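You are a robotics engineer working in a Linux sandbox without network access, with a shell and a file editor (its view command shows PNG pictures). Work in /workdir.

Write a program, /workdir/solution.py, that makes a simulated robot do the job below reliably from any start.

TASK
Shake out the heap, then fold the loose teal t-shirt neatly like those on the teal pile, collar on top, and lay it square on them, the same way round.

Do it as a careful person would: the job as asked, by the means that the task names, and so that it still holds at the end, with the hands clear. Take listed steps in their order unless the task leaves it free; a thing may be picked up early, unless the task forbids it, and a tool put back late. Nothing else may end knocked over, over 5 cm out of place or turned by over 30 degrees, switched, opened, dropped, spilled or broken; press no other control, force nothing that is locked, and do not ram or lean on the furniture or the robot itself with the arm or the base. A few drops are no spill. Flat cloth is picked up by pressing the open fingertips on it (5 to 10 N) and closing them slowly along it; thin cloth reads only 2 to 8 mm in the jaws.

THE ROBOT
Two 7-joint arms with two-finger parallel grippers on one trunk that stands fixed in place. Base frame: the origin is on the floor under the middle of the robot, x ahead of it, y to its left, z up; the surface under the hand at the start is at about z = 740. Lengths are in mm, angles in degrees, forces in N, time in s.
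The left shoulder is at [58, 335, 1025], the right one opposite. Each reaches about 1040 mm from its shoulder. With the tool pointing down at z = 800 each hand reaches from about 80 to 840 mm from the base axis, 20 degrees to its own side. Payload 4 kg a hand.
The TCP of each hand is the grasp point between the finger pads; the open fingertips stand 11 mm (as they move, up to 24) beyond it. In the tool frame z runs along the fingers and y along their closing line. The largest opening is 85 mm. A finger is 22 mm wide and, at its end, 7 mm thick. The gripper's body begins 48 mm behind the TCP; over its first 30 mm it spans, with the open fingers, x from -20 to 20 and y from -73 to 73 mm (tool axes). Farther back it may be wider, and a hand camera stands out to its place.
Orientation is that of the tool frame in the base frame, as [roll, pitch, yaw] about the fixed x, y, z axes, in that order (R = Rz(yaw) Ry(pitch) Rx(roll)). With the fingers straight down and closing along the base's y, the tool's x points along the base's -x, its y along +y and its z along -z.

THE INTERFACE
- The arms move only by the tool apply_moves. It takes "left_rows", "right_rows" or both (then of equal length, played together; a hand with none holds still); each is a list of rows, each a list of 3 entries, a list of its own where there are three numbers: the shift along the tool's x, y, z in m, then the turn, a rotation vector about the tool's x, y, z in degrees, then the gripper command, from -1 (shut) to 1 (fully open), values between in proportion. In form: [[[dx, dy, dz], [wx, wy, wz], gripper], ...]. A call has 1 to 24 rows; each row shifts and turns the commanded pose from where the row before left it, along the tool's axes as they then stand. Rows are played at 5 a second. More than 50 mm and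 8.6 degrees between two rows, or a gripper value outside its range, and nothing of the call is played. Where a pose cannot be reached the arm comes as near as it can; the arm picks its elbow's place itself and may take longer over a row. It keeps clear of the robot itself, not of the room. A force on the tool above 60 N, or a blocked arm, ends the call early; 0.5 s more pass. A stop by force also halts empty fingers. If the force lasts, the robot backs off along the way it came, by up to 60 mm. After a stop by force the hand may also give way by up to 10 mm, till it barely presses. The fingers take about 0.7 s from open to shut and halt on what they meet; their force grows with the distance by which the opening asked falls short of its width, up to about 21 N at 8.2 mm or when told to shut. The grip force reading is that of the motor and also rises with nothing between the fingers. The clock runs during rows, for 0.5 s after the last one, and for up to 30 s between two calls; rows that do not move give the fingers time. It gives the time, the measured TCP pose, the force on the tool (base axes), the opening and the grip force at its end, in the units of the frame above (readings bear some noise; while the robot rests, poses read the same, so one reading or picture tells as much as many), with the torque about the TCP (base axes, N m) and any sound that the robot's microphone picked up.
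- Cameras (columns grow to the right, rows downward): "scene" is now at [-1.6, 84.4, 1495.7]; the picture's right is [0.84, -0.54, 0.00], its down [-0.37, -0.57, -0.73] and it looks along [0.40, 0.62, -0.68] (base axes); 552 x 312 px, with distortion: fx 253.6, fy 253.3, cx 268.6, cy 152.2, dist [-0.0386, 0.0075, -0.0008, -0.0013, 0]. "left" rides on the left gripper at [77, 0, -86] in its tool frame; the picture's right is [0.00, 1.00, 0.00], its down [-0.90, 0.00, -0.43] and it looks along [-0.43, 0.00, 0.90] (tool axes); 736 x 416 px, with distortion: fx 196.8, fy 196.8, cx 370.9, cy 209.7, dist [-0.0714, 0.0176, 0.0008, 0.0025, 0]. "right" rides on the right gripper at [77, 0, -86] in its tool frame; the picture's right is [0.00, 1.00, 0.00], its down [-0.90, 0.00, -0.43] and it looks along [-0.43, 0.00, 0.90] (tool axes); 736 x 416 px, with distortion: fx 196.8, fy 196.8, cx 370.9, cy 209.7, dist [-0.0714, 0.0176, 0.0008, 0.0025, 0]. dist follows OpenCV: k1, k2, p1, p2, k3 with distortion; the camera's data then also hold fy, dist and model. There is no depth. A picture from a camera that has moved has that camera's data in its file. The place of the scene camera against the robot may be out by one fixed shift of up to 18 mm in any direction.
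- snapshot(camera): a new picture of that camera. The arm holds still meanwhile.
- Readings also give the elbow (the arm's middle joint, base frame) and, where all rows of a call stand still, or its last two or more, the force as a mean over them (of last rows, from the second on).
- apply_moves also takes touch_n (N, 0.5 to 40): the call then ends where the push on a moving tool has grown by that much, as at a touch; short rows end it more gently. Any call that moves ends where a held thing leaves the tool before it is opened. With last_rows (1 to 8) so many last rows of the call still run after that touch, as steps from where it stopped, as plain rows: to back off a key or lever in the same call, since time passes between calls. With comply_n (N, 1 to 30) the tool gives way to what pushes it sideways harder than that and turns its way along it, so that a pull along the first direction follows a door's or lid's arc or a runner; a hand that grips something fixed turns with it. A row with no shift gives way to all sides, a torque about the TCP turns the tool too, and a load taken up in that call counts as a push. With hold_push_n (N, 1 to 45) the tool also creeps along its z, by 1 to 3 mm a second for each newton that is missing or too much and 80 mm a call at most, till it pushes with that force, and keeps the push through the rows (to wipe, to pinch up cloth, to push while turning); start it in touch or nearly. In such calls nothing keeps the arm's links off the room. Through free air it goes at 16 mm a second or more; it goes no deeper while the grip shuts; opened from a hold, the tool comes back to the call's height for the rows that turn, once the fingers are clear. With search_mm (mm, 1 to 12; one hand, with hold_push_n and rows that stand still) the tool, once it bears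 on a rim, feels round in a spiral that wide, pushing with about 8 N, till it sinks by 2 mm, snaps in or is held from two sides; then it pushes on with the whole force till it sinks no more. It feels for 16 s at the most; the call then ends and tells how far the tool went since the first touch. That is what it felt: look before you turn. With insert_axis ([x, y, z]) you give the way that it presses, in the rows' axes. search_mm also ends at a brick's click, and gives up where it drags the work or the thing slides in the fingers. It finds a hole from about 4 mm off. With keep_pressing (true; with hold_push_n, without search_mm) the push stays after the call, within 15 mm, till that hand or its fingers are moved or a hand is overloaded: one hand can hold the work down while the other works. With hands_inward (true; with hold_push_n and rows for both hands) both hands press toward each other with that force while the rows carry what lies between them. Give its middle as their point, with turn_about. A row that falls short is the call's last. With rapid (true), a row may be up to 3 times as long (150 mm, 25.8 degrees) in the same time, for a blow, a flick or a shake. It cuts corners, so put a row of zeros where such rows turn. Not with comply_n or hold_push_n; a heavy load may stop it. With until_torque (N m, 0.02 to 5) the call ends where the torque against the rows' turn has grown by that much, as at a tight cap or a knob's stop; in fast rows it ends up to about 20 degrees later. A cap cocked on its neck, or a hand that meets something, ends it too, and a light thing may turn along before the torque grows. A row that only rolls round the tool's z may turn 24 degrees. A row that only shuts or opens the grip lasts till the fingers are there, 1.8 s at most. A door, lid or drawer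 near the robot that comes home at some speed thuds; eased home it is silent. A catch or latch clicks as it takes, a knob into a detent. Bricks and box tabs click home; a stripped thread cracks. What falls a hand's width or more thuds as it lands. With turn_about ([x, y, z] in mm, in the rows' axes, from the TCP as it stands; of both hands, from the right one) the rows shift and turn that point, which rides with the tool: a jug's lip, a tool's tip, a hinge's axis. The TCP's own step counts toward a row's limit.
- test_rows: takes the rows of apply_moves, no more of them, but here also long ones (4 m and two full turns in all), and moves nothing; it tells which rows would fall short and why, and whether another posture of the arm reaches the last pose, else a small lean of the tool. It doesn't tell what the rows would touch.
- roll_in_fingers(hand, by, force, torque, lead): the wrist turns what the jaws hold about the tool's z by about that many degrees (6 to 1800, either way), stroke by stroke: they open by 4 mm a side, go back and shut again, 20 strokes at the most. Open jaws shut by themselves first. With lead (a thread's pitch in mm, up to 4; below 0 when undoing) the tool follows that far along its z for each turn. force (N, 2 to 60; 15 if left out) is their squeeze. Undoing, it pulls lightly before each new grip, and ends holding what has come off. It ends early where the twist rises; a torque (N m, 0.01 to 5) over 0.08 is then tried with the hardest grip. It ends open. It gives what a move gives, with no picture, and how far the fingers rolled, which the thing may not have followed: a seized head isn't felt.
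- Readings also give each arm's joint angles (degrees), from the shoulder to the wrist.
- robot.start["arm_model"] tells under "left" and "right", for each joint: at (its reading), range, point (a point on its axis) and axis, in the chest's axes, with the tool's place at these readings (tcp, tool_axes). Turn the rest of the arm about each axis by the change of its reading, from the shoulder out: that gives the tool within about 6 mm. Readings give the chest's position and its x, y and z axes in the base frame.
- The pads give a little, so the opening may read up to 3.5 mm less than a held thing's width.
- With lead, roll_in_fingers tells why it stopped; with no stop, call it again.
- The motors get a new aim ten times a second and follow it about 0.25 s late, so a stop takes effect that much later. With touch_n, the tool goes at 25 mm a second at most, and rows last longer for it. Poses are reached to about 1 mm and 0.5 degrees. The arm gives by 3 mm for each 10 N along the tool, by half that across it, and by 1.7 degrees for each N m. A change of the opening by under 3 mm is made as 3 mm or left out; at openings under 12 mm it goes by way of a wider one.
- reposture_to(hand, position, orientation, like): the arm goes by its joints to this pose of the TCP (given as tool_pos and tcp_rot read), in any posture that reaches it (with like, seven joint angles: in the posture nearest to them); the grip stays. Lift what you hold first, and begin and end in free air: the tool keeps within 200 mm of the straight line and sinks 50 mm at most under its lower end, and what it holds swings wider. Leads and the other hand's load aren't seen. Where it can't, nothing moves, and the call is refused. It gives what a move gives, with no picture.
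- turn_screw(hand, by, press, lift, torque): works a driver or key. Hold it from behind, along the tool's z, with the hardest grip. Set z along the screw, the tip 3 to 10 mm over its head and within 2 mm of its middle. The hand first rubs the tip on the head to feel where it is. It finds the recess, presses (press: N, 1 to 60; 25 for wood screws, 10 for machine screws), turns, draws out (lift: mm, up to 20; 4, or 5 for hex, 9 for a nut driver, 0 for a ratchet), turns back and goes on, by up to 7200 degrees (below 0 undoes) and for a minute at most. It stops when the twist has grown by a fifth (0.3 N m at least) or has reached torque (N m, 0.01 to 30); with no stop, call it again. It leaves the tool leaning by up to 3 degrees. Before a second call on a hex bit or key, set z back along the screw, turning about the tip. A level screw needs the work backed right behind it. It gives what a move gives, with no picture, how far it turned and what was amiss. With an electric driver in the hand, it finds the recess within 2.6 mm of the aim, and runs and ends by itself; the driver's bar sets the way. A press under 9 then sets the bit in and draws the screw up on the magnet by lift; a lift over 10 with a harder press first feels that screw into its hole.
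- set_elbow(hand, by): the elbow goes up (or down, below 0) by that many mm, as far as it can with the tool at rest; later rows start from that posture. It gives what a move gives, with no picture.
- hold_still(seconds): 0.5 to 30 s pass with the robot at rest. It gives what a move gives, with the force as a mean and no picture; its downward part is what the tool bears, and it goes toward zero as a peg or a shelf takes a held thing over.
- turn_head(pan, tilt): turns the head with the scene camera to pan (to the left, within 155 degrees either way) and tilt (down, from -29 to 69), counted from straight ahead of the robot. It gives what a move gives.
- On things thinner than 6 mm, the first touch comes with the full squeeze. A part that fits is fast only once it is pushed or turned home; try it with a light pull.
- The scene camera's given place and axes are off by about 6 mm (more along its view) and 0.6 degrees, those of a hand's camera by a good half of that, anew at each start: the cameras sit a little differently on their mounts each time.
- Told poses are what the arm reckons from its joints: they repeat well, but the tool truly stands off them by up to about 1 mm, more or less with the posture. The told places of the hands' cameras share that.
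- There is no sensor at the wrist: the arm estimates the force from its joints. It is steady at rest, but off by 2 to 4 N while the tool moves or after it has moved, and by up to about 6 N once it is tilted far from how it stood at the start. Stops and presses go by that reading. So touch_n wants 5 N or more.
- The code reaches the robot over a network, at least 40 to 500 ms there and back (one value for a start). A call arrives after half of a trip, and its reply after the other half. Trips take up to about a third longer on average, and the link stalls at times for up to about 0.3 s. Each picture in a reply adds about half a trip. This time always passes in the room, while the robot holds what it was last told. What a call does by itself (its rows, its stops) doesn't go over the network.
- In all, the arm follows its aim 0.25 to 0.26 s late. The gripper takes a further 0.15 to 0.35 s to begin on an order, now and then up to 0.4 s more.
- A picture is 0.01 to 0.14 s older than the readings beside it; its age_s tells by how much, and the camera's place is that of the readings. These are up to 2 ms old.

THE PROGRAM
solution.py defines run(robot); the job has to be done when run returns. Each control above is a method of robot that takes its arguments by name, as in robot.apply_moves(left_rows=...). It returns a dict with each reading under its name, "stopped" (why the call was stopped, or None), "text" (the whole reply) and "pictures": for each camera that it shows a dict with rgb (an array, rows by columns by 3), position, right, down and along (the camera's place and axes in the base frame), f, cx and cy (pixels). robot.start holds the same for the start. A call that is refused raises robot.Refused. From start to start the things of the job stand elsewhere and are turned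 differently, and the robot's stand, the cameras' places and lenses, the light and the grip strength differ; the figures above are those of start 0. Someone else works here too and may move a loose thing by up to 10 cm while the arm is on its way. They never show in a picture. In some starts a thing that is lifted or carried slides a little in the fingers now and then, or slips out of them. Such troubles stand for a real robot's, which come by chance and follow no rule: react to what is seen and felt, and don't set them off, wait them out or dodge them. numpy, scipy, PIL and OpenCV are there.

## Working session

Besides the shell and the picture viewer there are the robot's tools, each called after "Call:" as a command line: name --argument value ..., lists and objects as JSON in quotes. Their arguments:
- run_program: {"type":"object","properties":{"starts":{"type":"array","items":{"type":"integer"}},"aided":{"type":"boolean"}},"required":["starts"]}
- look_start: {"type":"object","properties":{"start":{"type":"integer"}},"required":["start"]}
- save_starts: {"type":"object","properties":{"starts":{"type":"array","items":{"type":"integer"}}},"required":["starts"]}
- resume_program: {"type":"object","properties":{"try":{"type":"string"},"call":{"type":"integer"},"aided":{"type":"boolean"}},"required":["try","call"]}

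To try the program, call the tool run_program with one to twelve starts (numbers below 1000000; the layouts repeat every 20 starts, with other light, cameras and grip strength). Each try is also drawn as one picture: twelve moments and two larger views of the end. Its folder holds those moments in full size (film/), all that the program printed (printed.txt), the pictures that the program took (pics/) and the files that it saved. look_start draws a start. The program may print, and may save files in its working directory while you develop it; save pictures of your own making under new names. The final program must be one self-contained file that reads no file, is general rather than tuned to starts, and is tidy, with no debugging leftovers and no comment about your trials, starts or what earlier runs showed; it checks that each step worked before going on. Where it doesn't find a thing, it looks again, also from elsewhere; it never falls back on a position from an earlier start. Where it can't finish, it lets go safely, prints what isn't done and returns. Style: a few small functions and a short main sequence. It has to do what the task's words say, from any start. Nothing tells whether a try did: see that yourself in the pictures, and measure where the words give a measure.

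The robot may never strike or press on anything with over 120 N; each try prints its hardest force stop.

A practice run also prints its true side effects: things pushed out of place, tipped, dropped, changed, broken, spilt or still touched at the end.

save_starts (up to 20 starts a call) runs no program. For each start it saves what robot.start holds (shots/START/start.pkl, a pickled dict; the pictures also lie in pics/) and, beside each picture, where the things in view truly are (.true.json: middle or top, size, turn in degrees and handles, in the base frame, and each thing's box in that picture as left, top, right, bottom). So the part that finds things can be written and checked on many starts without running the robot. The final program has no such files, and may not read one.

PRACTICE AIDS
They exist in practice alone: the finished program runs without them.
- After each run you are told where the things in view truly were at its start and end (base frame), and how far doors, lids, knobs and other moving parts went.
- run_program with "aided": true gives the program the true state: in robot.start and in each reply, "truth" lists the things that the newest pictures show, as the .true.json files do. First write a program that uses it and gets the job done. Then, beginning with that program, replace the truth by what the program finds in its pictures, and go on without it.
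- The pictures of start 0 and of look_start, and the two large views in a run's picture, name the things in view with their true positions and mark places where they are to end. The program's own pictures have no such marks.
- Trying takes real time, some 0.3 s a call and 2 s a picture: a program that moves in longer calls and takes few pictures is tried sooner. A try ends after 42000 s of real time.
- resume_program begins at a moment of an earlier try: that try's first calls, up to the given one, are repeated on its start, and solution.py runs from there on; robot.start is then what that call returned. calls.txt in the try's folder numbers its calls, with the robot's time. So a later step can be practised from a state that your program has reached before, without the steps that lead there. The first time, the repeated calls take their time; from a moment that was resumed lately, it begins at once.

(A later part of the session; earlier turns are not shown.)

```bash
cd /workdir/dev; sed -n 420,841p main.py
```

```text
    arms.reach({h: [shifted(shut[h], up=25)] for h in ways}, step=26)
    if not arms.holding(ways):
        let_go(arms, ways)
        return False
    return True


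def stroke(arms, starts, ends):
    """Presses the fingertips of both hands on the cloth and draws it along the table."""
    chosen = square_on([(end, np.zeros(2)) for end in ends], (-180, -160))[0]
    paths = {hand: [spot(hand, xy, resting(lean), yaw, PAD, lean) for xy in np.linspace(start, end, 6)]
             for (hand, (yaw, lean)), start, end in zip(chosen.items(), starts, ends)}
    rises = touch_down(arms, {hand: path[0] for hand, path in paths.items()}, PRESS)
    if rises is not None:
        arms.reach({h: [shifted(way, up=rises[h]) for way in path + path[-1:]] for h, path in paths.items()}, step=22)
        arms.reach({h: [shifted(path[-1], up=45), clear_of(h, path[-1])] for h, path in paths.items()}, step=49)


def let_go(arms, hands=HANDS, away=(0, 0)):
    """Opens the fingers, brushes the pinched edge away from the rest of the cloth and lifts them."""
    note('release', corners=[*arms.tips()[:, :2], np.multiply(away, 100)], h=arms.tips()[0, 2])
    ways = {}
    for hand in hands:
        loose, end = shifted(arms.aim[hand], opening=20), shifted(arms.aim[hand], np.multiply(away, 52), opening=48)
        ways[hand] = [loose, (loose + end) / 2, end, end, shifted(end, up=48), clear_of(hand, end)]
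    arms.reach(ways, step=49)


def carry(arms, path, **options):
    """Leads both hands through steps of (left tip, right tip); they turn with the line between them."""
    ways, start = {hand: [] for hand in HANDS}, heading(np.subtract(*arms.tips()))
    for tips in path:
        turn, choices = (heading(tips[0] - tips[1]) - start + 180) % 360 - 180, {}
        for hand, tip in zip(HANDS, tips + (0, 0, TABLE)):
            leans = np.mgrid[-30:31:3, -30:31:3].reshape(2, -1).T + easy_lean(hand, tip)
            choices[hand] = (tip, np.full(len(leans), arms.aim[hand][3] + turn), leans, 0)
        for (hand, (yaw, lean)), tip in zip(postures(choices)[0].items(), tips):
            ways[hand].append(spot(hand, tip[:2], tip[2], yaw, 0, lean))
    return arms.reach(ways, **options) and arms.holding()


def bar(x, y, angle, height, span, rise=0):
    """The two tips at the ends of a line that runs along y at angle 0; the left one is higher by rise."""
    half = np.array([*turned((0, np.sqrt(span ** 2 - rise ** 2)), angle), rise]) / 2
    return np.array([x, y, height]) + [half, -half]


def skew(left, right):
    return (heading(left - right) + 90) % 360 - 180


def laid_out(points, pose, height):
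    """Tips at a height over points in the frame of a pose."""
    return np.c_[placed(points, pose), np.broadcast_to(height, len(points))]


# ---------------------------------------------------------------- shaking out

def pick_heap(arms, centre, base=0):
    """Nips a few layers at the top of a heap with the left hand; tells whether it holds them."""
    for height in (45, 30, 15, 4):
        way = spot('left', centre, base + height, -180, 45)
        shut = shifted(way, opening=0)
        arms.reach({'left': [shifted(way, up=90)]})
        arms.reach({'left': [way, shut, shut, shut, shifted(shut, up=90)]}, step=45, grip_step=23)
        if arms.holding(['left']):
            return True
    return False


def trail(arms):
    """Shakes the shirt out from the left hand and trails it on the table, its lowest tip first."""
    top, end = np.array([850, 440]), np.array([360, -20])
    arms.reach({'left': [spot('left', (arms.aim['left'][:2] + top) / 2, 420), spot('left', top - (60, 0), 560)]})
    arms.reach({'left': [spot('left', top - (60, y), 560) for y in (120, 0, 120, 0)]}, step=125)
    arms.reach({'left': [spot('left', top, 500), spot('left', end + (top - end) * .25, 60), spot('left', end, 12)]},
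               step=65)
    let_go(arms, ['left'], unit(end - top))


def spread_yaws(edges):
    return skew(edges[0][0], edges[1][0]) / 2 - np.array([175, 140])


def awkward(edges):
    """How hard it is to take two edges, the first with the left hand, and to spread the shirt by them."""
    return 60 * square_on(edges, spread_yaws(edges))[1] + 4 * max(abs(skew(edges[0][0], edges[1][0])) - 100, 0)


def spread(arms, edges, length, rise=0, slant=0, depth=NIP):
    """Lifts the shirt by two edges, drawn at least a length apart, shakes it and draws it onto the table."""
    if not pinch(arms, edges, spread_yaws(edges), depth=depth):
        return
    left, right = arms.tips()[:, :2]
    span = norm(left - right) + max(length - norm(edges[0][0] - edges[1][0]), 0)
    low = np.array([*(left + right) / 2, skew(left, right), 30, norm(left - right), 0])
    high = np.array([720, MIDDLE, 0, 510, span, rise])
    carry(arms, [bar(*(low + (high - low) * (f, f, f, f ** .7, f, f))) for f in (.2, .45, .7, 1)])
    carry(arms, [bar(*(high + (x, 0, 0, x / 3, 0, 0))) for x in (-110, 0, -110, 0)], step=125)
    carry(arms, [bar(x, MIDDLE, slant, height, span, rise * height / 470)
                 for x, height in ((880, 470), (880, 460), (468, 50), (364, 9))], step=60)
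    let_go(arms, HANDS, (-1, 0))


# Places to pinch on the shirt's side y > 0: where they lie, the way they jut, a step along the edge, inward.
MARKS = {'sleeve': [(358, 268), (0, 1), (0, 0), (0, -1)],
         'shoulder': [(400, 198), (5, 3), (0, 0), (-1, 0)],
         'side': [(0, 174), (-1, 1), (14, 0), (0, -1)],
         'hem': [(0, 174), (-1, 1), (0, -14), (1, 0)]}


def find_marks(patch, pose, marks, shrink=1):
    """The (edge, inward) at each (name, side) of the shirt, and how far they lie out of place."""
    edges, off = [], 0
    for name, side in marks:
        due, outward, aside, inward = turned(np.multiply(MARKS[name], (1, side)) * [(shrink, 1), *[(1, 1)] * 3], pose[2])
        corner = patch.corner(due + pose[:2], outward)
        edges.append((corner + aside, inward))
        off += max(norm(corner - due - pose[:2]) - 15, 0)
    return edges, off


def best_hold(patch, pose, shrink, taken):
    """Of a shirt that lies fairly open: the hold that brings it nearest to face down, collar to the left."""
    holds = []
    for side in (1, -1):
        face = side * (-1 if patch.face_up else 1)
        for name, marks, detour, how in (
                ('side %d' % face, [('sleeve', side), ('side', side)], 50 * (face < 0), (358, 40, 9)),
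                ('top', [('shoulder', side), ('shoulder', -side)], 90 + 30 * (face > 0), (400, 0, 0)),
                ('hem', [('hem', side), ('hem', -side)], 90 + 30 * (face > 0), (325, 0, 0))):
            edges, off = find_marks(patch, pose, marks, shrink)
            holds.append((off + detour + awkward(edges) + 45 * taken[-3:].count(name), name, edges, how))
    return min(holds, key=lambda hold: hold[0])[1:]


def next_corners(patch, taken):
    """The corners to lift a crumpled shirt by, so that it opens further: none, one or two."""
    apart = norm(patch.rim[:, None] - patch.rim, axis=2)
    ends = patch.rim[list(np.unravel_index(np.argmax(apart), apart.shape))]
    depth = np.abs((patch.rim - ends[0]) @ turned(unit(ends[1] - ends[0]), 90))
    if apart.max() < 380 and taken[-1:] != ['heap']:
        return 'heap', []
    if depth.max() > 180 and apart.max() > 470 and taken[-2:] != ['corner'] * 2:
        far = patch.rim[np.argmax(depth)]
        return 'corner', [far, min(ends, key=lambda end: abs(norm(end - far) - 370))]
    if taken[-1:] == ['tip'] and apart.max() > 480:
        return 'ends', list(ends)
    return 'tip', [max(ends, key=sum)]


def open_up(arms, patch, taken):
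    """Lifts, shakes and lays the shirt once, by the hold that opens it most; gives the hold's name."""
    pose, score, shrink = max(((*fit(patch, SHIRT * (k, 1)), k) for k in (1, .9, .8)), key=lambda found: found[1])
    if patch.area > 125000 or (score > .45 and patch.area > 100000):
        name, edges, how = best_hold(patch, pose, shrink, taken)
        note('hold %s' % name, corners=[edge[0] for edge in edges], score=score, shrink=shrink, cost=awkward(edges))
        spread(arms, edges, *how)
        return name
    name, corners = next_corners(patch, taken)
    edges = [(corner, patch.inward(corner)) for corner in corners]
    note('hold %s' % name, corners=corners, score=score)
    if len(edges) == 2:
        spread(arms, min(edges, edges[::-1], key=awkward), 372, depth=34)
    elif pinch(arms, edges, [-170], depth=34) if edges else pick_heap(arms, patch.centre):
        trail(arms)
    return name


def smooth(arms, patch, pose, to_collar):
    """Draws the shirt along by its shoulders or its hem, which unrolls the other end and pulls out pleats."""
    starts, room = {}, {}
    for way, places, limit in ((-1, (-135, 135), REACH[0]), (1, (-115, 115), REACH[1])):
        starts[way] = np.c_[patch.ends(pose, way, places) - 25 * way, places]
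        room[way] = np.min(way * (limit - placed(starts[way], pose)[:, 1]))
    way = 1 if room[1] > 55 and (to_collar or room[-1] < 35) else -1
    ends = starts[way] * (1, 1.06) + (way * np.clip(room[way], 0, 110), 0)
    note('hold smooth', corners=[*placed(starts[way], pose), *placed(ends, pose)], way=way, press=PRESS, pad=PAD)
    stroke(arms, placed(starts[way], pose), placed(ends, pose))


def lay_flat(arms, pile):
    """Works the shirt until it lies flat and face down, collar to the left; gives its patch and pose."""
    taken = []
    while len(taken) < LAYS:
        patch = find_shirt(arms, pile)
        pose, score = fit(patch, SHIRT)
        out, short = misfit(patch, SHIRT, pose)[0], misfit(patch, BODY, pose)[1]
        yoke = misfit(patch, BODY[BODY[:, 0] > 300], pose)[1]
        note('lay', patch, pose, SHIRT, score=score, out=out, short=short, yoke=yoke, area=patch.area, up=patch.face_up)
        ready = not patch.face_up and abs(pose[2] - 90) < 22 and patch.area > 140000
        if ready and max(out - 5, short) < min(11 + 2.5 * sum(name[:4] in ('side', 'smoo') for name in taken), 32):
            return patch, pose
        if ready and short < 85 and taken[-3:] != ['smooth'] * 3:
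            smooth(arms, patch, pose, yoke < short - 3 or yoke < 25)
            taken.append('smooth')
        else:
            taken.append(open_up(arms, patch, taken))
    raise Trouble('the shirt would not lie flat')


# ---------------------------------------------------------------- folding

def arc(starts, goals, rise):
    """The steps of two tips that carry a flap over and set it down."""
    path = []
    for angle in np.linspace(0, np.pi, 9)[1:]:
        tips = starts + (goals - starts) * (1 - np.cos(angle)) / 2
        height = rise * norm(goals - starts, axis=1) / 2 * np.sin(angle) ** (1.5 if angle > 1.6 else 1)
        path.append(np.c_[tips[:, :2], np.maximum(height, goals[:, 2] + 12 * (angle < 3))])
    return path


def fold_side(arms, patch, pose, side):
    """Folds a side with its sleeve onto the back."""
    edges = find_marks(patch, pose, [('sleeve', side), ('side', side)])[0]
    if pinch(arms, edges, (-120, -120)):
        held = local(arms.tips()[:, :2], pose)
        hem = np.clip(204 - side * held[1, 1], 40, 62)
        goals = laid_out(np.c_[held[:, 0], side * np.array([15, hem])], pose, (19 + 3 * side, 15))
        carry(arms, arc(arms.tips(), goals, .8), step=45)
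        let_go(arms, HANDS, turned((0, -side), pose[2]))


def fold_sides(arms, patch, pose, pile):
    """Folds both sides in; gives the strip's patch and pose, or None if it is not straight."""
    for side in (-1, 1):
        for _ in range(2):
            fold_side(arms, patch, pose, side)
            patch = find_shirt(arms, pile, 5)
            note('side', patch, pose, SHIRT, z=5)
            if max(side * local(patch.rim, pose)[:, 1]) < 190:
                break
    pose = fit(patch, STRIP, pose)[0]
    width, collar = np.ptp(patch.sides(pose, 380)), patch.ends(pose, 1, (-55, 0, 55)).min()
    note('strip', patch, pose, STRIP, z=5, out=misfit(patch, STRIP, pose)[0], width=width, collar=collar)
    return (patch, pose) if misfit(patch, STRIP, pose)[0] < 32 and abs(width - WIDTH) < 24 and collar > 438 else None


def end_edges(pose, way, x, places):
    """The (edge, inward) at an x and some y on the hem end (way -1) or the collar end (1)."""
    return [(placed((x, y), pose), turned((-way, 0), pose[2])) for y in places]


def follow_collar(arms, pose):
    """The pose of the strip as the left camera shows its collar end, while the hands hold its hem."""
    for patch in patches(arms.robot.snapshot(camera='left')['pictures']['left'], 6):
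        shift = np.array([patch.ends(pose, 1, range(-60, 61, 20)).mean() - 464, patch.sides(pose, 400).mean()])
        note('collar', patch, pose, STRIP, z=6, along=shift[0], across=shift[1], width=np.ptp(patch.sides(pose, 400)))
        if norm(shift) < 60:
            return np.array([*placed(shift, pose), pose[2]])
    return pose


def fold_half(arms, patch, pose):
    """Draws the strip by its hem into reach of both hands and folds the hem up to the collar.

    Gives the pose of the folded shirt, or None."""
    places = patch.sides(pose, 35) + (15, -15)
    edges = end_edges(pose, -1, patch.ends(pose, -1, places).mean(), places)
    if not any(pinch(arms, edges, (-180, -180), *HEM_GRASP) for _ in range(2)):
        return None
    held = local(arms.tips()[:, :2], pose)
    drag = (placed((464, 0), pose)[1] - (PARTING - 38)) / np.sin(np.radians(pose[2]))
    pose = np.array([*placed((-drag, 0), pose), pose[2]])
    carry(arms, [laid_out(held - (22, 0), pose, 25)], step=30)
    starts, goals = arms.tips(), np.c_[[408, 408], places - places.mean()]
    carry(arms, arc(starts, laid_out(goals, pose, 22), .9)[:4], step=45)
    pose = follow_collar(arms, pose)
    done = carry(arms, arc(starts, laid_out(goals, pose, 22), .9)[4:], step=45)
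    let_go(arms, HANDS, turned((1, 0), pose[2]))
    return np.array([*placed((352, 0), pose), pose[2]]) if done else None


def find_packet(arms, near):
    """The patch and pose of the folded shirt, or None if it is not square."""
    patch = look_closely(arms, near, 12, most=PARTING)
    if patch is None:
        return None
    pose = fit(patch, PACKET, np.array([*patch.centre, near[2]]))[0]
    length, width = np.ptp(local(patch.rim, pose), axis=0)
    note('packet', patch, pose, PACKET, z=12, out=misfit(patch, PACKET, pose)[0], length=length, width=width)
    return (patch, pose) if misfit(patch, PACKET, pose)[0] < 30 and -20 < length - LENGTH < 36 and abs(width - WIDTH) < 26 else None


# ---------------------------------------------------------------- stacking

def slide_pile(arms, pose, goal):
    """Pushes the pile sideways with the open left hand, on a smooth curve from one pose to another."""
    side = np.sign(local(pose[:2], goal)[1])
    span = norm(goal[:2] - pose[:2])
    ends = [turned((0, -side * span), end[2]) for end in (pose, goal)]
    curve = CubicHermiteSpline([0, 1], [pose[:2], goal[:2]], ends)

    def behind(part, gap=0):
        ahead = unit(curve(part, 1))
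        angle = (heading(ahead) + side * 90 + 180) % 360 - 180
        point = curve(part) - ahead * (WIDTH / 2 + 11 + gap)
        leans = np.arange(0 if side > 0 else 6, 45)[:, None] * turned((0, 1), angle)
        lean = leans[np.argmin(strain('left', np.array([*point, TABLE]), leans))]
        return spot('left', point, resting(lean) + 3, angle - 90, 85, lean)

    first, last = behind(0, 40), behind(1, 35)
    arms.reach({'left': [shifted(first, up=140), shifted(first, up=48)]})
    if arms.move({'left': [first]}, step=30, touch_n=14):
        arms.reach({'left': [behind(0, 10)] + [behind(part) for part in np.linspace(0, 1, int(span / 22) + 2)]}, step=30)
        arms.reach({'left': [last]}, step=49)
    arms.reach({'left': [shifted(arms.aim['left'], up=140)]}, step=49)


def move_pile(arms, pose, goal, height):
    """Slides the pile, which stands so high, to a goal; gives its pose there, or None if it cannot be made out."""
    for _ in range(3):
        slide_pile(arms, pose, goal)
        pose = find_pile(arms, goal, PARTING, height)
        if pose is None or abs(pose[1] - goal[1]) < 35:
            return pose
    raise Trouble('the pile would not slide')


def work_pose(home):
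    """Where the pile is to stand while the shirt is laid on it, in reach of both hands."""
    run = home[1] - (PARTING + 147)
    straight = home[0] + run * np.tan(np.radians(home[2]))
    wanted = np.degrees(np.arctan2(np.clip(straight, 465, 510) - home[0], run))
    bearing = home[2] + np.clip(wanted - home[2], -run / 22, run / 22)
    return np.array([home[0] + run * np.tan(np.radians(bearing)), home[1] - run, 2 * bearing - home[2]])


def put_on_pile(arms, patch, pose, pile):
    """Lifts the folded shirt by its open end and lays it on the pile, fold first and turned over."""
    places = (-72, 72)
    if not pinch(arms, end_edges(pose, 1, patch.ends(pose, 1, places).mean(), places), (-180, -180), 64, 44, 8, 14):
        return False
    peek('left', 'right')
    held, fold = local(arms.tips()[:, :2], pose), local(patch.rim, pose)[:, 0].min()
    hang, span = held[:, 0].mean() - fold, norm(held[0] - held[1])
    carry(arms, [laid_out(held - (hang * (1 - np.cos(a)), 0), pose, 25 + hang * np.sin(a))
                 for a in np.radians([20, 45, 70, 90])], step=45)
    top = PILE_HEIGHT + hang + 25
    here = np.array([*placed((fold, 0), pose), pose[2] - 180, top, span])
    there = np.array([*placed((-LENGTH / 2 - 45, 0), pile), pile[2], top, span])
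    carry(arms, [bar(*step) for step in np.linspace(here, there, 5)], step=45)
    steps = ((-42, hang - 20), (hang * .32, hang * .8), (hang * .76, hang * .47), (hang - 14, 45), (hang + 6, FINAL))
    carry(arms, [bar(*placed((x - LENGTH / 2, 0), pile), pile[2], PILE_HEIGHT + height, span) for x, height in steps], step=32)
    peek('scene')
    let_go(arms, HANDS, turned((1, 0), pile[2]))
    return True


def lies_neatly(arms, pile):
    """Whether the shirt lies on the pile with its edges on the pile's and its print in the middle."""
    patch = look_closely(arms, pile, PILE_HEIGHT + 14)
    if patch is None or not patch.face_up:
        return False
    marks = local(patch.print, pile)
    marks = marks[marks[:, 0] > -80]
    note('laid', patch, pile, PACKET, z=55, out=misfit(patch, PACKET, pile)[0], area=len(marks) * CELL ** 2,
         top=np.percentile(marks[:, 0], 97), middle=marks[:, 1].mean())
    return (misfit(patch, PACKET, pile)[0] < 25 and len(marks) * CELL ** 2 > 1200
            and abs(np.percentile(marks[:, 0], 97) - PRINT_TOP) < 28 and abs(marks[:, 1].mean()) < 18)


def stack(arms, packet, home):
    """Draws the pile up, lays the folded shirt on it and slides it back; tells whether the shirt lies well."""
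    goal = work_pose(home)
    pile, neat = move_pile(arms, home, goal, PILE_HEIGHT - 8), False
    for _ in range(0 if pile is None else 2):
        found = find_packet(arms, packet)
        if found and put_on_pile(arms, *found, pile):
            neat = lies_neatly(arms, pile)
            break
    back = move_pile(arms, goal if pile is None else pile, home, PILE_HEIGHT + 14)
    if back is not None and (norm(back[:2] - home[:2]) > 45 or abs(back[2] - home[2]) > 25):
        raise Trouble('the pile is not back in its place')
    return neat and back is not None


# ---------------------------------------------------------------- the job

def locate_pile(arms, near=None):
    pose = find_pile(arms, near)
    if pose is None:
        raise Trouble('the pile is not to be seen')
    return pose


def fold_and_stack(arms):
    """Does the job; after a step that has gone wrong the shirt is shaken out afresh."""
    pile = locate_pile(arms)
    for left in reversed(range(ATTEMPTS)):
        strip = fold_sides(arms, *lay_flat(arms, pile), pile)
        packet = fold_half(arms, *strip) if strip else None
        if packet is None or not find_packet(arms, packet):
            continue
        pile = locate_pile(arms, pile)
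        if stack(arms, packet, pile):
            return
        if left and pick_heap(arms, pile[:2], PILE_HEIGHT + 4):
            trail(arms)
    raise Trouble('the shirt does not lie neatly on the pile')


def run(robot):
    arms = Arms(robot)
    try:
        fold_and_stack(arms)
        print('The shirt lies folded on the pile.')
    except (Trouble, robot.Refused) as trouble:
        let_go(arms)
        print('Not done:', trouble)


LAYS, ATTEMPTS, PRESS, PAD, HEM_GRASP, FINAL, PRINT_TOP = 22, 3, 11, 20, (48, 28, 7, 14), 24, 10


def peek(*cameras):
    pass


def note(*things, **named):
    pass
```

```bash
cd /workdir/dev; cat hook.py; echo ------; cat x1.py; echo ------; cat x2.py; echo -----; cat sim.py
```

```text
# ---- development hooks
import os, re, time
LOG = open('log.txt', 'w', buffering=1); START = int(re.search(r'start(\d+)', os.getcwd()).group(1)); SEEN = {'n': 0}
def log(*a, end='\n'): print(*a, file=LOG, end=end)
def ints(v): return ' '.join('%d' % round(float(x)) for x in np.ravel(v))
class Logged:
    def __init__(s, robot): s.r = robot; s.start = robot.start; s.Refused = robot.Refused; s.t = 0; s.n = 0
    def __getattr__(s, name):
        def call(**kw):
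            t = time.time(); r = getattr(s.r, name)(**kw); s.n += 1
            if name == 'snapshot':
                SEEN['pic'] = r['pictures'][kw['camera']]; log('c%d snap' % s.n, end=' ')
                for x in r.get('truth') or []:
                    if x['name'] == 'teal t-shirt': SEEN['truth'] = x; log('truth', [ints(c) for c in x['own_corners']], 'neck', ints(x['neck']), 'open', x['lies_open'], 'top', x.get('top_z'), end=' ')
                    elif x['name'].startswith('folded'): log('pile', ints(x['centre']), x['yaw'] + 90, end=' ')
                log(); return r
            log('c%d' % s.n, name[:9] * (name != 'apply_moves'), len(kw.get('left_rows', kw.get('right_rows', []))), 'real %.0f dt %.1f t %.0f' % (time.time() - t, r['time'] - s.t, r['time']), end=' '); s.t = r['time']
            for h in HANDS:
                if h + '_rows' in kw or kw.get('hand') == h: log('|', h[0].upper(), ints(r[h + '_tool_pos']), 'F', ints(r[h + '_wrist_force']), 'w', r[h + '_grip_width'], 'q', ints(r[h + '_joint angles']), end=' ')
            extra = [l for l in r.get('text', '').split('\n') if l and not re.match(r'(time|left_|right_|chest|head|left joints|right joints|taken|truth|pictures)', l)]
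            log(); extra and log('   NOTE', ' / '.join(extra)[:260]); return r
        return call
def note(what, patch=None, pose=None, outline=None, corners=None, **named):
    log('##', what, '' if pose is None else ints(pose), '' if corners is None else [ints(c) for c in corners], ' '.join('%s=%.2f' % kv for kv in named.items()))
    px = lambda p: np.int32((np.asarray(p) - CORNER) / CELL)
    if patch is not None:
        SEEN['n'] += 1; im = SEEN['im'] = top_view(SEEN['pic'], named.get('z', 3)).copy(); SEEN['c'] = patch.centre; SEEN['text'] = '%d.%d %s ' % (START, SEEN['n'], what) + ' '.join(('%.2f' if k == 'score' else '%.0f') % named[k] for k in ('score', 'out', 'short') if k in named)
        if outline is not None:
            for a, b in zip(outline, np.roll(outline, 1, 0)):
                for p in px(placed(np.linspace(a, b, 2 + int(norm(a - b) / 7)), pose)): im[p[1] % 560, p[0] % 350] = 255, 60, 60
        for i, c in enumerate(SEEN.get('truth', {}).get('own_corners', [])): cv2.circle(im, tuple(map(int, px(c[:2]))), 2, (255, 160, 0) if i < 2 else (255, 0, 255), -1)
    if 'im' in SEEN and what != 'release' and (patch is not None or corners is not None):
        for c in corners if corners is not None else []: cv2.circle(SEEN['im'], tuple(map(int, px(c))), 6, (255, 255, 0), 1)
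        j = int(np.clip((SEEN['c'][1] + 180) / CELL - 150, 0, 260)); im = np.ascontiguousarray(SEEN['im'][j:j + 300, 10:290].transpose(1, 0, 2)[::-1, ::-1])
        cv2.putText(im, SEEN['text'], (3, 13), 0, .45, (255, 255, 0)); cv2.imwrite('v%02d.png' % SEEN['n'], im[..., ::-1])
def peek(*cameras):
    keep = SEEN.get('pic')
    for c in cameras: SEEN['robot'].snapshot(camera=c)
    SEEN['pic'] = keep
------


STYLES = [((14, 0, 48), 0), ((52, 0, 48), 0), ((52, 14, 48), 0), ((14, 0, 48), 14), ((55, 0, 20), 0), ((52, 0, 48), 10)]
def vary(style=None, nip=None):
    global RELEASE, LIFT, NIP
    RELEASE, LIFT = STYLES[RS.randint(6) if style is None else style % 6]; NIP = nip or [26, 36][RS.randint(2)]
def run(robot):
    global GRASP, TOP, HEM, RS, find_shirt
    RS = np.random.RandomState(START); GRASP = [(72, 54, 7, 14), (64, 44, 7, 14)][START // 6 % 2]; TOP, HEM = [(80, 120), (120, 80)][START % 2]
    arms = Arms(Logged(robot)); SEEN['robot'] = arms.robot; arms.robot.turn_head(pan=18, tilt=48); plain = find_shirt
    def find_shirt(*a): vary(); return plain(*a)
    try: job(arms)
    except Trouble as e: log('TROUBLE', e)
    except Exception:
        import traceback; log(traceback.format_exc())
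def show(name, patch, outline, pose, z, refit=True):
    pose, score = fit(patch, outline, pose) if refit else (pose, 0); out, short = misfit(patch, outline, pose); q = local(patch.rim, pose)
    note(name, patch, pose, outline, score=score, out=out, short=short, z=z, x0=q[:, 0].min(), x1=q[:, 0].max(), y0=q[:, 1].min(), y1=q[:, 1].max())
    log('   sides', [ints(patch.sides(pose, x)) for x in ((35, 130, 240, 330, 420) if outline is not PACKET else (-90, 0, 70))]); return pose
def job(arms):
    p, home = find_pile(arms); note('pile', p, home, PACKET, z=33)
    patch, pose = lay_flat(arms, home); log('FLAT', SEEN['n'])
    for side in (-1, 1):
        for k in range(3):
            vary(START + (side > 0) * 3, [26, 36][START // 6 % 2]); done = fold_side(arms, patch, pose, side)
            patch = find_shirt(arms, home, 5)
            if done: break
        show('side', patch, SHIRT, pose, 5, False)
    pose = show('strip', patch, STRIP, pose, 5); across = np.clip(np.ptp(patch.sides(pose, 35)) / 2 - 13, 58, 76)
    for k in range(2):
        vary(START + 1, [36, 26][START // 6 % 2]); guess = fold_half(arms, patch, pose)
        if guess is not None: break
        patch = find_shirt(arms, home, 5)
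    patch = max(patches(look(arms, guess[:2] - (45, 0), 330), 12, True), key=lambda p: -norm(p.centre - guess[:2])); pose = show('packet', patch, PACKET, guess, 12); log('guess', ints(guess), 'across', across)
    p, home = find_pile(arms, home); show('home', p, PACKET, home, 33, False)
    goal = work_pose(home); log('goal', ints(goal)); slide_pile(arms, home, goal)
    p, pile = find_pile(arms, goal); show('work', p, PACKET, pile, 33, False)
    for k in range(2):
        vary(START + 2)
        if put_on_pile(arms, patch, pose, pile, across, placed((120, 0), guess)): break
        patch = find_shirt(arms, pile, 12, True)
    for name, at in (('laid', pile), ('back', home)):
        if name == 'back': slide_pile(arms, pile, home)
        p = min(patches(look(arms, at[:2] - (25, 0), 330), 52, True), key=lambda p: norm(p.centre - at[:2])); show(name, p, PACKET, at, 52, False)
------


def fake(outline, pose):
    return Patch(np.int32((placed(outline, np.array(pose, float)) - CORNER) / CELL)[:, None], np.zeros((560, 350), bool)), np.array(pose, float)
def run(robot):
    global TABLE, peek
    TABLE += 100; Arms.holding = lambda *a: True; peek = lambda *a: 0
    arms = Arms(Logged(robot)); SEEN['robot'] = arms.robot
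    def park():
        arms.reach({'left': [spot('left', (480, 230), 400, -180, 85)], 'right': [spot('right', (520, -130), 130, -180, 85)]}); arms.raise_elbows()
    try:
        park()
        if START == 0:
            for pose, marks, how in (((550, 430, -85), [('shoulder', -1), ('shoulder', 1)], (400, 0, 0)), ((730, 190, 180), [('sleeve', 1), ('side', 1)], (358, 40, 9)), ((320, 190, 0), [('sleeve', 1), ('side', 1)], (358, 40, 9))):
                log('HOLD', pose); e = find_marks(*fake(SHIRT, pose), marks)[0]
                if pinch(arms, e, spread_yaws(e)):
                    left, right = arms.tips()[:, :2]; low = np.array([*(left + right) / 2, skew(left, right), 30, norm(left - right), 0]); high = np.array([720, MIDDLE, 0, 410, 360, 0])
                    carry(arms, [bar(*(low + (high - low) * (f, f, f, f ** .7, f, f))) for f in (.2, .45, .7, 1)])
                park()
        else:
            pose = (500, -15, 84); log('PULL'); pull_hem(arms, *fake(SHIRT, pose)); park()
            log('HALF'); g = fold_half(arms, *fake(STRIP, pose)); park()
            log('PUT'); put_on_pile(arms, *fake(PACKET, g), np.array([470, 350, -12 if START == 1 else 15.]), 70); park()
    except Exception:
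        import traceback; log(traceback.format_exc())
-----
"""Local stand-in robot with my own cloth. usage: sim.py prog.py START [out]"""
import sys, os, pickle, json, time, importlib.util
os.environ.setdefault('ZF', '5000'); os.environ.setdefault('OMP_NUM_THREADS', '1'); os.environ.setdefault('OPENBLAS_NUM_THREADS', '1')
sys.path.insert(0, '/workdir/dev')
import numpy as np, cv2
from kin import Arm, Rot
from cloth import Cloth, raster, pad, f32, LAYERS
import geo
cv2.setNumThreads(1)
HANDS = ('left', 'right')
def tip(w): return 24 - 57.15 * (1 - np.sqrt(1 - ((w / 2 - 5) / 57.15) ** 2))
TEX = np.zeros((500, 500, 3), np.uint8); TEX[:] = (45, 120, 130); PLAIN = TEX.copy()
cv2.rectangle(TEX, (185, 232), (315, 258), (225, 222, 210), -1); cv2.fillPoly(TEX, [np.array([(235, 264), (265, 264), (250, 318)])], (225, 222, 210))
for r in (6, 20, 33, 46):
    for a in (0, 180): cv2.ellipse(TEX, (250, 325), (r, r), a, -40, 40, (215, 175, 60), 5)
FING = np.zeros((416, 736), np.uint8)
for pts in ([(291, 239), (304, 243), (303, 272), (284, 305), (320, 416), (125, 416), (195, 298), (255, 283)], [(437, 240), (449, 240), (485, 283), (545, 298), (618, 416), (420, 416), (455, 305), (437, 270)], [(300, 345), (440, 345), (440, 416), (300, 416)]): cv2.fillPoly(FING, [np.array(pts)], 1)
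def segdist(a, b, c, d):
    t = np.linspace(0, 1, 9)[:, None]; return np.linalg.norm((a + (b - a) * t)[:, None] - (c + (d - c) * t)[None], axis=2).min()
class Refused(Exception): pass
def view(c, p, pile=None, noise=None):
    Hh, W = p["size"]; zb = np.full(Hh * W, 1e9, f32); oa = np.zeros((Hh * W, 4), f32); ob = oa.copy()
    def draw(x, T, uv, face):
        n = np.cross(x[T[:, 1]] - x[T[:, 0]], x[T[:, 2]] - x[T[:, 0]]); N = np.zeros_like(x)
        for k in range(3): np.add.at(N, T[:, k], n * face[:, None])
        N /= np.linalg.norm(N, axis=1)[:, None] + 1e-9; z = (x - p['position']) @ p['along']
        q = geo.project(p, x); z[np.linalg.norm(x - p['position'], axis=1) > 3.5 * z] = 0
        front = np.einsum('ij,ij->i', n, p['position'] - x[T[:, 0]]) > 0
        for printed in (0, 1):
            t = np.ascontiguousarray(T[(front & (face > 0)) == printed]); raster(pad(np.c_[q, z]), pad(np.c_[uv, np.full(len(x), printed)]), pad(N), t, len(t), W, Hh, zb, oa, ob)
    g = np.stack(np.meshgrid(np.arange(0, W, 4.), np.arange(0, Hh, 4.)), -1); r = geo.rays(p, g.reshape(-1, 2)).reshape(*g.shape[:2], 3).astype(f32)
    mx, my = np.meshgrid(np.arange(W, dtype=f32) / 4, np.arange(Hh, dtype=f32) / 4); r = cv2.remap(r, mx, my, 1, borderMode=1)
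    t = (740 - p['position'][2]) / np.minimum(r[..., 2], -1e-3); X = p['position'] + r * t[..., None]
    tab = (X[..., 0] > 265) & (X[..., 0] < 1065) & (X[..., 1] > -110) & (X[..., 1] < 1290)
    im = np.where(tab[..., None], [122, 118, 112], [50, 48, 50]).astype(f32)
    draw(c.x[:, :3].astype(float), c.T, c.U, c.face)
    if pile is not None:
        (x0, y0), yaw = pile; a = np.array([np.cos(np.radians(yaw)), np.sin(np.radians(yaw))]); l = np.array([a[1], -a[0]])
        us, vs = np.r_[-107, np.linspace(-103, 103, 8), 107], np.r_[-122, np.linspace(-118, 118, 8), 122]; u, v = [k.ravel() for k in np.meshgrid(us, vs)]
        x = np.c_[[x0, y0] + u[:, None] * l + v[:, None] * a, np.where((abs(u) > 105) | (abs(v) > 120), 740, 779.)]; i = np.array([j * 10 + k for j in range(9) for k in range(9)])
        T = np.vstack([np.c_[i, i + 1, i + 11], np.c_[i, i + 11, i + 10]]); draw(x, T, np.c_[u, v + 352], np.ones(len(T), int))
    hit = (zb < 1e8); A = oa[hit]; iu, iv = np.clip(A[:, 0] + 250, 0, 499).astype(int), np.clip(A[:, 1], 0, 499).astype(int)
    col = np.where(A[:, 2:3] > .5, TEX[iv, iu], PLAIN[iv, iu]) * (.62 + .45 * np.abs(ob[hit, :3] @ [.45, .3, .84]))[:, None]
    im.reshape(-1, 3)[hit] = col
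    d = np.minimum(zb.reshape(Hh, W), t); im *= np.clip(1 + (cv2.GaussianBlur(np.minimum(d, 2000).astype(f32), (0, 0), 2.5) - np.minimum(d, 2000)) * .05, .6, 1)[..., None]
    if noise is not None: im = cv2.GaussianBlur(im, (0, 0), .7) + noise.randn(Hh, W, 3) * 2.5
    return np.clip(im, 0, 255).astype(np.uint8)
def cam(pos, at, size=(300, 400), f=330, up=(0, 0, 1)):
    a = np.subtract(at, pos) * 1.; a /= np.linalg.norm(a); r = np.cross(a, up); r /= np.linalg.norm(r)
    return dict(position=np.array(pos, float), along=a, right=r, down=np.cross(a, r), f=f, fy=f, cx=size[1] / 2, cy=size[0] / 2, dist=np.zeros(5), size=size)
class Sim:
    Refused = Refused
    def __init__(s, n, heap=True, **kw):
        s.rs = np.random.RandomState(n); s.start = pickle.load(open(f'/workdir/shots/{n % 20}/start.pkl', 'rb')); s.n = n
        th = json.load(open(f'/workdir/shots/{n % 20}/pics/000_scene.true.json'))['things'] + json.load(open(f'/workdir/shots/{n % 20}/pics/000_left.true.json'))['things']
        top = max([t for t in th if t['name'].startswith('folded')] or [dict(centre=[470, 800, 771], yaw=-90 + 5 * (n % 7 - 3))], key=lambda t: t['centre'][2]); s.pile = np.array(top['centre'][:2], float), top['yaw'] + 90
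        s.c = c = Cloth(**kw); c.pile(*s.pile); s.t = 0; s.calls = 0; s.awake = 0; s.film = []; s.warned = {}; s.quiet = 0; s.filmdt = float(os.environ.get('FILM', 0)); s.lastfilm = 0
        s.arm = {h: Arm(h, s.start[h + '_joint angles']) for h in HANDS}; s.w = {h: 85. for h in HANDS}; s.held = {h: None for h in HANDS}; s.F = {h: np.zeros(3) for h in HANDS}
        s.pose = {h: s.arm[h].fk(s.arm[h].q)[:2] for h in HANDS}; s.head = s.start['head pan, tilt']; s.pics = s.start['pictures']
        s.err = {k: (s.rs.randn(3) * m, Rot.from_rotvec(s.rs.randn(3) * a, degrees=True)) for k, m, a in (('left', 2, .2), ('right', 2, .2), ('scene', 8, .35))}
        if os.environ.get('FLAT'): k = int(os.environ['FLAT']); c.flat((555, 215 - 240 * k - 60 * (k < 0)), 90 * k + s.rs.randn() * 2, -1)
        elif heap: s.heap([t for t in th if t['name'] == 'teal t-shirt'][0]['centre'])
        s.start['pictures'] = {k: s.picture(k) for k in s.pics}
    def heap(s, at):
        c = s.c; f = f'/tmp/heap{LAYERS}_{s.n}.npy'
        if os.path.exists(f): c.x[:] = np.load(f); return
        rs = np.random.RandomState(s.n); c.flat((300, 200), 0, rs.choice([-1, 1])); i = np.where(np.linalg.norm(c.U - c.U[rs.randint(c.n)], axis=1) < 18)[0]; c.w[i] = 0
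        for to, n in [((*at[:2], 1350), 80)] + [((at[0] + rs.randn() * 35, at[1] + rs.randn() * 35, z), 22) for z in (1250, 1150, 1050, 950, 870, 810)]:
            a = c.x[i].copy(); d = np.r_[to, 0] - a.mean(0)
            for k in range(n): c.goal[i] = a + d * (k + 1) / n; c.step()
        c.w[:] = 1
        for k in range(40): c.step()
        c.x[:, :2] += np.array(at[:2]) - c.x[:, :2].mean(0); c.v[:] = 0; np.save(f, c.x)
    def warn(s, kind, *a):
        if s.t - s.warned.get(kind, -9) > 6: print('  !!', kind, 't %.0f call %d' % (s.t, s.calls), *a)
        s.warned[kind] = s.t
    def grip(s, h, w):
        c = s.c; p, R = s.pose[h]; g = s.held[h]
        if g is None and w < s.w[h] and w < 62:
            w0 = s.w[h]; q = (c.x[:, :3] - p) @ R; i = np.where((abs(q[:, 0]) < 13) & (abs(q[:, 1]) < w0 / 2 + 5) & (q[:, 2] < tip(w0) + 4) & (q[:, 2] > -45) & (c.w > 0))[0]
            if len(i): s.held[h] = g = dict(i=i, q=q[i], w0=w0, ridge=abs(R[2, 2]) > .8, shut=False); c.w[i] = 0
        if g is not None:
            g['shut'] |= w < 3
            if w > s.w[h] and w > 12: c.w[g['i']] = 1; s.held[h] = None; s.quiet = 0
            else:
                q = g['q'].copy(); k = min(w / g['w0'], 1); y = q[:, 1].copy(); depth = np.maximum(tip(g['w0']) - q[:, 2], 0)
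                if g['ridge']:
                    q[:, 1] = y * k + np.clip(y / 6, -1, 1) * (1 - k) * (1.2 + np.minimum(depth, 25) * .6); q[:, 2] += tip(w) - tip(g['w0']) - np.maximum(g['w0'] / 2 - abs(y), 0) * np.sqrt(1 - k * k) * .9
                else: m = y.mean(); q[:, 1] = m * k + (y - m) * (.6 + .4 * k)
                x = p + q @ R.T; x[:, 2] = np.maximum(x[:, 2], 741); c.goal[g['i'], :3] = x
        s.w[h] = w
    def run(s, T, to={}, ws={}):
        n = max(1, round(T / .02)); a = dict(s.pose); w0 = dict(s.w); c = s.c; rv = {h: Rot.from_matrix(to[h][1] @ a[h][1].T).as_rotvec() for h in to}
        for k in range(n):
            f = (k + 1) / n
            for h in to: s.pose[h] = a[h][0] + (to[h][0] - a[h][0]) * f, Rot.from_rotvec(rv[h] * f).as_matrix() @ a[h][1]
            if 'left' in to: s.shove()
            for h in HANDS: s.grip(h, w0[h] + (ws.get(h, w0[h]) - w0[h]) * f)
            if any(s.held.values()): s.quiet = 0
            if s.quiet < 35:
                c.step(); s.awake += .02; s.quiet += 1 if np.percentile(np.abs(c.v).max(1), 99) < 25 else .3
                if s.filmdt and s.t > s.lastfilm + s.filmdt and s.t > float(os.environ.get('T0', 0)) and any(s.held.values()): s.lastfilm = s.t; s.shot(True)
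            s.t += .02
    def shove(s):
        p, R = s.pose['left']; w = s.w['left']; xy, yaw = s.pile; M = Rot.from_euler('z', yaw, degrees=True).as_matrix()[:2, :2]
        tips = np.array([p + R @ [0, y, tip(w)] for y in (-w / 2 - 3.5, w / 2 + 3.5)]); q = (tips[:, :2] - xy) @ M; last = getattr(s, 'last', None); s.last = tips[:, :2].mean(0)
        if tips[:, 2].max() > 775 or (abs(q[:, 0]) > 130).any() or (abs(q[:, 1]) > 118.5).all(): return
        sg = np.sign(q[:, 1].mean()); d = np.maximum(118.5 - abs(q[:, 1]), 0) * -sg
        if abs(d).max() > 15: return s.warn('pile hit', p.round())
        da = (d[1] - d[0]) / (q[1, 0] - q[0, 0]); m = tips[:, :2].mean(0); t = M @ [(s.last - last) @ M[:, 0], d.mean()]; A = Rot.from_euler('z', da).as_matrix()[:2, :2]
        c = s.c; on = (abs((c.x[:, :2] - xy) @ M) < 150).all(1); c.x[on, :2] = (c.x[on, :2] - m) @ A.T + m + t
        s.pile = A @ (xy - m) + m + t, yaw + np.degrees(da); c.pile(*s.pile)
    def shot(s, side=False):
        p = cam((1200, 0, 1150), (520, 220, 840), (230, 330), f=330) if side else cam((620, 380, 2200), (620, 380, 740), (230, 400), 460, (1, 0, 0))
        im = view(s.c, p, s.pile); cv2.putText(im, '%.0f' % s.t, (3, 14), 0, .5, (255, 255, 0))
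        if side:
            for q, R in s.pose.values():
                a, b = geo.project(p, np.array([q + R[:, 2] * 20, q - R[:, 2] * 120])).astype(int); cv2.line(im, tuple(map(int, a)), tuple(map(int, b)), (255, 255, 255), 2)
        s.film.append(im)
    def low(s, h, p, R, w): return min((p + R @ [x, y, z])[2] for x in (-11, 11) for y, z in ((w / 2 + 7, tip(w)), (-w / 2 - 7, tip(w)), (65, -50), (-65, -50)))
    def check(s):
        L = {}
        for h, a in s.arm.items():
            p, R, P, _ = a.fk(a.q); L[h] = [(P[1], P[3], 48), (P[3], P[5], 48), (P[5], p - R[:, 2] * 75, 46), (p - R[:, 2] * 60, p + R[:, 2] * 15, 25), (p + R @ [30, 0, -90], p + R @ [77, 0, -86], 25)]
            for u, v, r in L[h][1:]:
                for x in (u, v):
                    if x[0] > 740 - r and x[1] < -235 + r: s.warn('shelf', h, x.round())
                    if np.hypot(x[0] + 20, x[1]) < (150 if x[2] < 1200 else 90) + r and x[2] < 1600: s.warn('trunk', h, x.round())
                    if r > 25 and x[2] < 745 + r and x[0] > 265 - r: s.warn('table', h, x.round())
            if abs(a.q[5]) < 12 or a.q[1] < 3: s.warn('singular' + h, a.q.round())
        d, i, j = min((segdist(a, b, c, e) - r - q, i, j) for i, (a, b, r) in enumerate(L['left']) for j, (c, e, q) in enumerate(L['right']))
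        if d < 15: s.warn('arms', round(d), i, j, s.pose['left'][0].round(), s.pose['right'][0].round())
    def read(s, stopped=None):
        s.calls += 1; r = {'time': round(s.t, 1), 'stopped': stopped, 'text': '', 'pictures': {}}
        for h, a in s.arm.items():
            p, R = s.pose[h]; g = s.held[h]; w = s.w[h]
            if g is not None: w = max(w, min(1.2 + len(g['i']) * .5 / LAYERS, 14))
            r.update({h + '_tool_pos': p.round(1).tolist(), h + '_tcp_rot': Rot.from_matrix(R).as_euler('xyz', degrees=True).round(1).tolist(), h + '_wrist_force': (s.F[h] + s.rs.randn(3)).tolist(), h + '_grip_width': round(w, 1), h + '_joint angles': a.q.round(1).tolist(), h + '_elbow': a.fk(a.q)[2][3].tolist()})
        return r
    def apply_moves(s, rapid=False, hold_push_n=None, touch_n=None, keep_pressing=False, **kw):
        rows = {h: kw.pop(h + '_rows') for h in HANDS if h + '_rows' in kw}; assert not kw, kw; n = len(next(iter(rows.values()))); k = 3 if rapid else 1
        if not 1 <= n <= 24 or any(len(v) != n for v in rows.values()) or (rapid and hold_push_n): raise Refused('rows')
        for v in rows.values():
            for d, w, g in v:
                json.dumps([d, w, g])
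                if np.linalg.norm(d) > .05 * k or np.linalg.norm(w) > 8.6 * k or not -1 <= g <= 1: raise Refused('row %s %s %s' % (d, w, g))
        aim = {h: s.pose[h] for h in rows}; stopped = None; s.run(.1)
        for j in range(n):
            to = {}; ws = {}; T = .2
            for h in rows:
                d, w, g = rows[h][j]; p, R = aim[h]; p = p + R @ d * 1000; R = R @ Rot.from_rotvec(w, degrees=True).as_matrix(); a = s.arm[h]; q = a.q.copy(); ws[h] = (g + 1) * 42.5
                e = 740.5 - s.low(h, p, R, ws[h]); s.F[h][2] = 0
                if hold_push_n:
                    if j == 0: T = max(T, abs(e) / 16 + .5); p = p + R[:, 2] * e / R[2, 2]; e = 0
                    s.F[h][2] = hold_push_n
                aim[h] = p, R
                if e > 0:
                    p = p + [0, 0, e]; s.F[h][2] = e * 3.3
                    if touch_n and e * 3.3 > touch_n: stopped = 'touch'; s.F[h][2] = touch_n
                    elif e > 9: s.warn('press', h, round(e))
                to[h] = a.ik(p, R); T = max(T, np.abs(a.q - q).max() / 65, abs(ws[h] - s.w[h]) / 120, np.linalg.norm(d) * 40 if touch_n else 0)
                if np.linalg.norm(to[h][0] - p) > 6: s.warn('short' + h, p.round(), np.linalg.norm(to[h][0] - p).round(), a.q.round())
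            s.run(T, to, ws); s.check()
            if stopped: break
        s.run(.6); return s.read(stopped)
    def turn_head(s, pan, tilt): s.head = pan, tilt; s.run(1.5); return s.read()
    def set_elbow(s, hand, by):
        for k in range(150): s.arm[hand].ik(*s.pose[hand])
        s.run(1.5); return s.read()
    def hold_still(s, seconds): s.run(seconds + .2); return s.read()
    def picture(s, k):
        p = dict(s.pics[k]); p["size"] = p['rgb'].shape[:2]
        if k == 'scene':
            f = lambda a, b: Rot.from_euler('ZY', [a, b], degrees=True).as_matrix(); M = f(*s.head) @ f(*s.start['head pan, tilt']).T; o = o0 = np.array([-30, 40, 1470.])
        else:
            M = s.pose[k][1] @ Rot.from_euler('xyz', s.start[k + '_tcp_rot'], degrees=True).as_matrix().T; o0 = np.array(s.start[k + '_tool_pos']); o = s.pose[k][0]
        p['position'] = o + M @ (p['position'] - o0); t = dict(p); t['position'] = p['position'] + s.err[k][0]
        for a in ('right', 'down', 'along'): p[a] = M @ p[a]; t[a] = s.err[k][1].apply(p[a])
        p['rgb'] = view(s.c, t, s.pile, s.rs)
        if k != 'scene': p['rgb'][FING > 0] = 150
        return p
    def snapshot(s, camera):
        s.run(.3); s.calls += 1
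        if camera != 'scene' and not s.filmdt: s.shot()
        return {'pictures': {camera: s.picture(camera)}, 'stopped': None, 'text': '', 'truth': s.truth()}
    def truth(s):
        x = s.c.x[:, :3].astype(float); return [dict(name='teal t-shirt', own_corners=x[s.c.keys[:4]].round().tolist(), neck=x[s.c.keys[4]].round().tolist(), centre=x.mean(0).round().tolist(), lies_open=0)]
    def save(s, path, cols=6):
        F = s.film + [s.film[0] * 0] * (-len(s.film) % cols); cv2.imwrite(path, np.vstack([np.hstack(F[i:i + cols]) for i in range(0, len(F), cols)])[..., ::-1])
def load(path):
    sp = importlib.util.spec_from_file_location('prog', path); m = importlib.util.module_from_spec(sp); sp.loader.exec_module(m); return m
if __name__ == '__main__':
    path = os.path.abspath(sys.argv[1])
    for n in map(int, sys.argv[2:]):
        os.makedirs(f'/tmp/sim/start{n}', exist_ok=True); os.chdir(f'/tmp/sim/start{n}'); t = time.time(); s = Sim(n)
        try: load(path).run(s)
        finally:
            s.shot(bool(s.filmdt)); s.save(f'/tmp/sim/{n}.jpg'); print('== start', n, 'sim %.0f awake %.0f real %.0f' % (s.t, s.awake, time.time() - t), flush=True)
```

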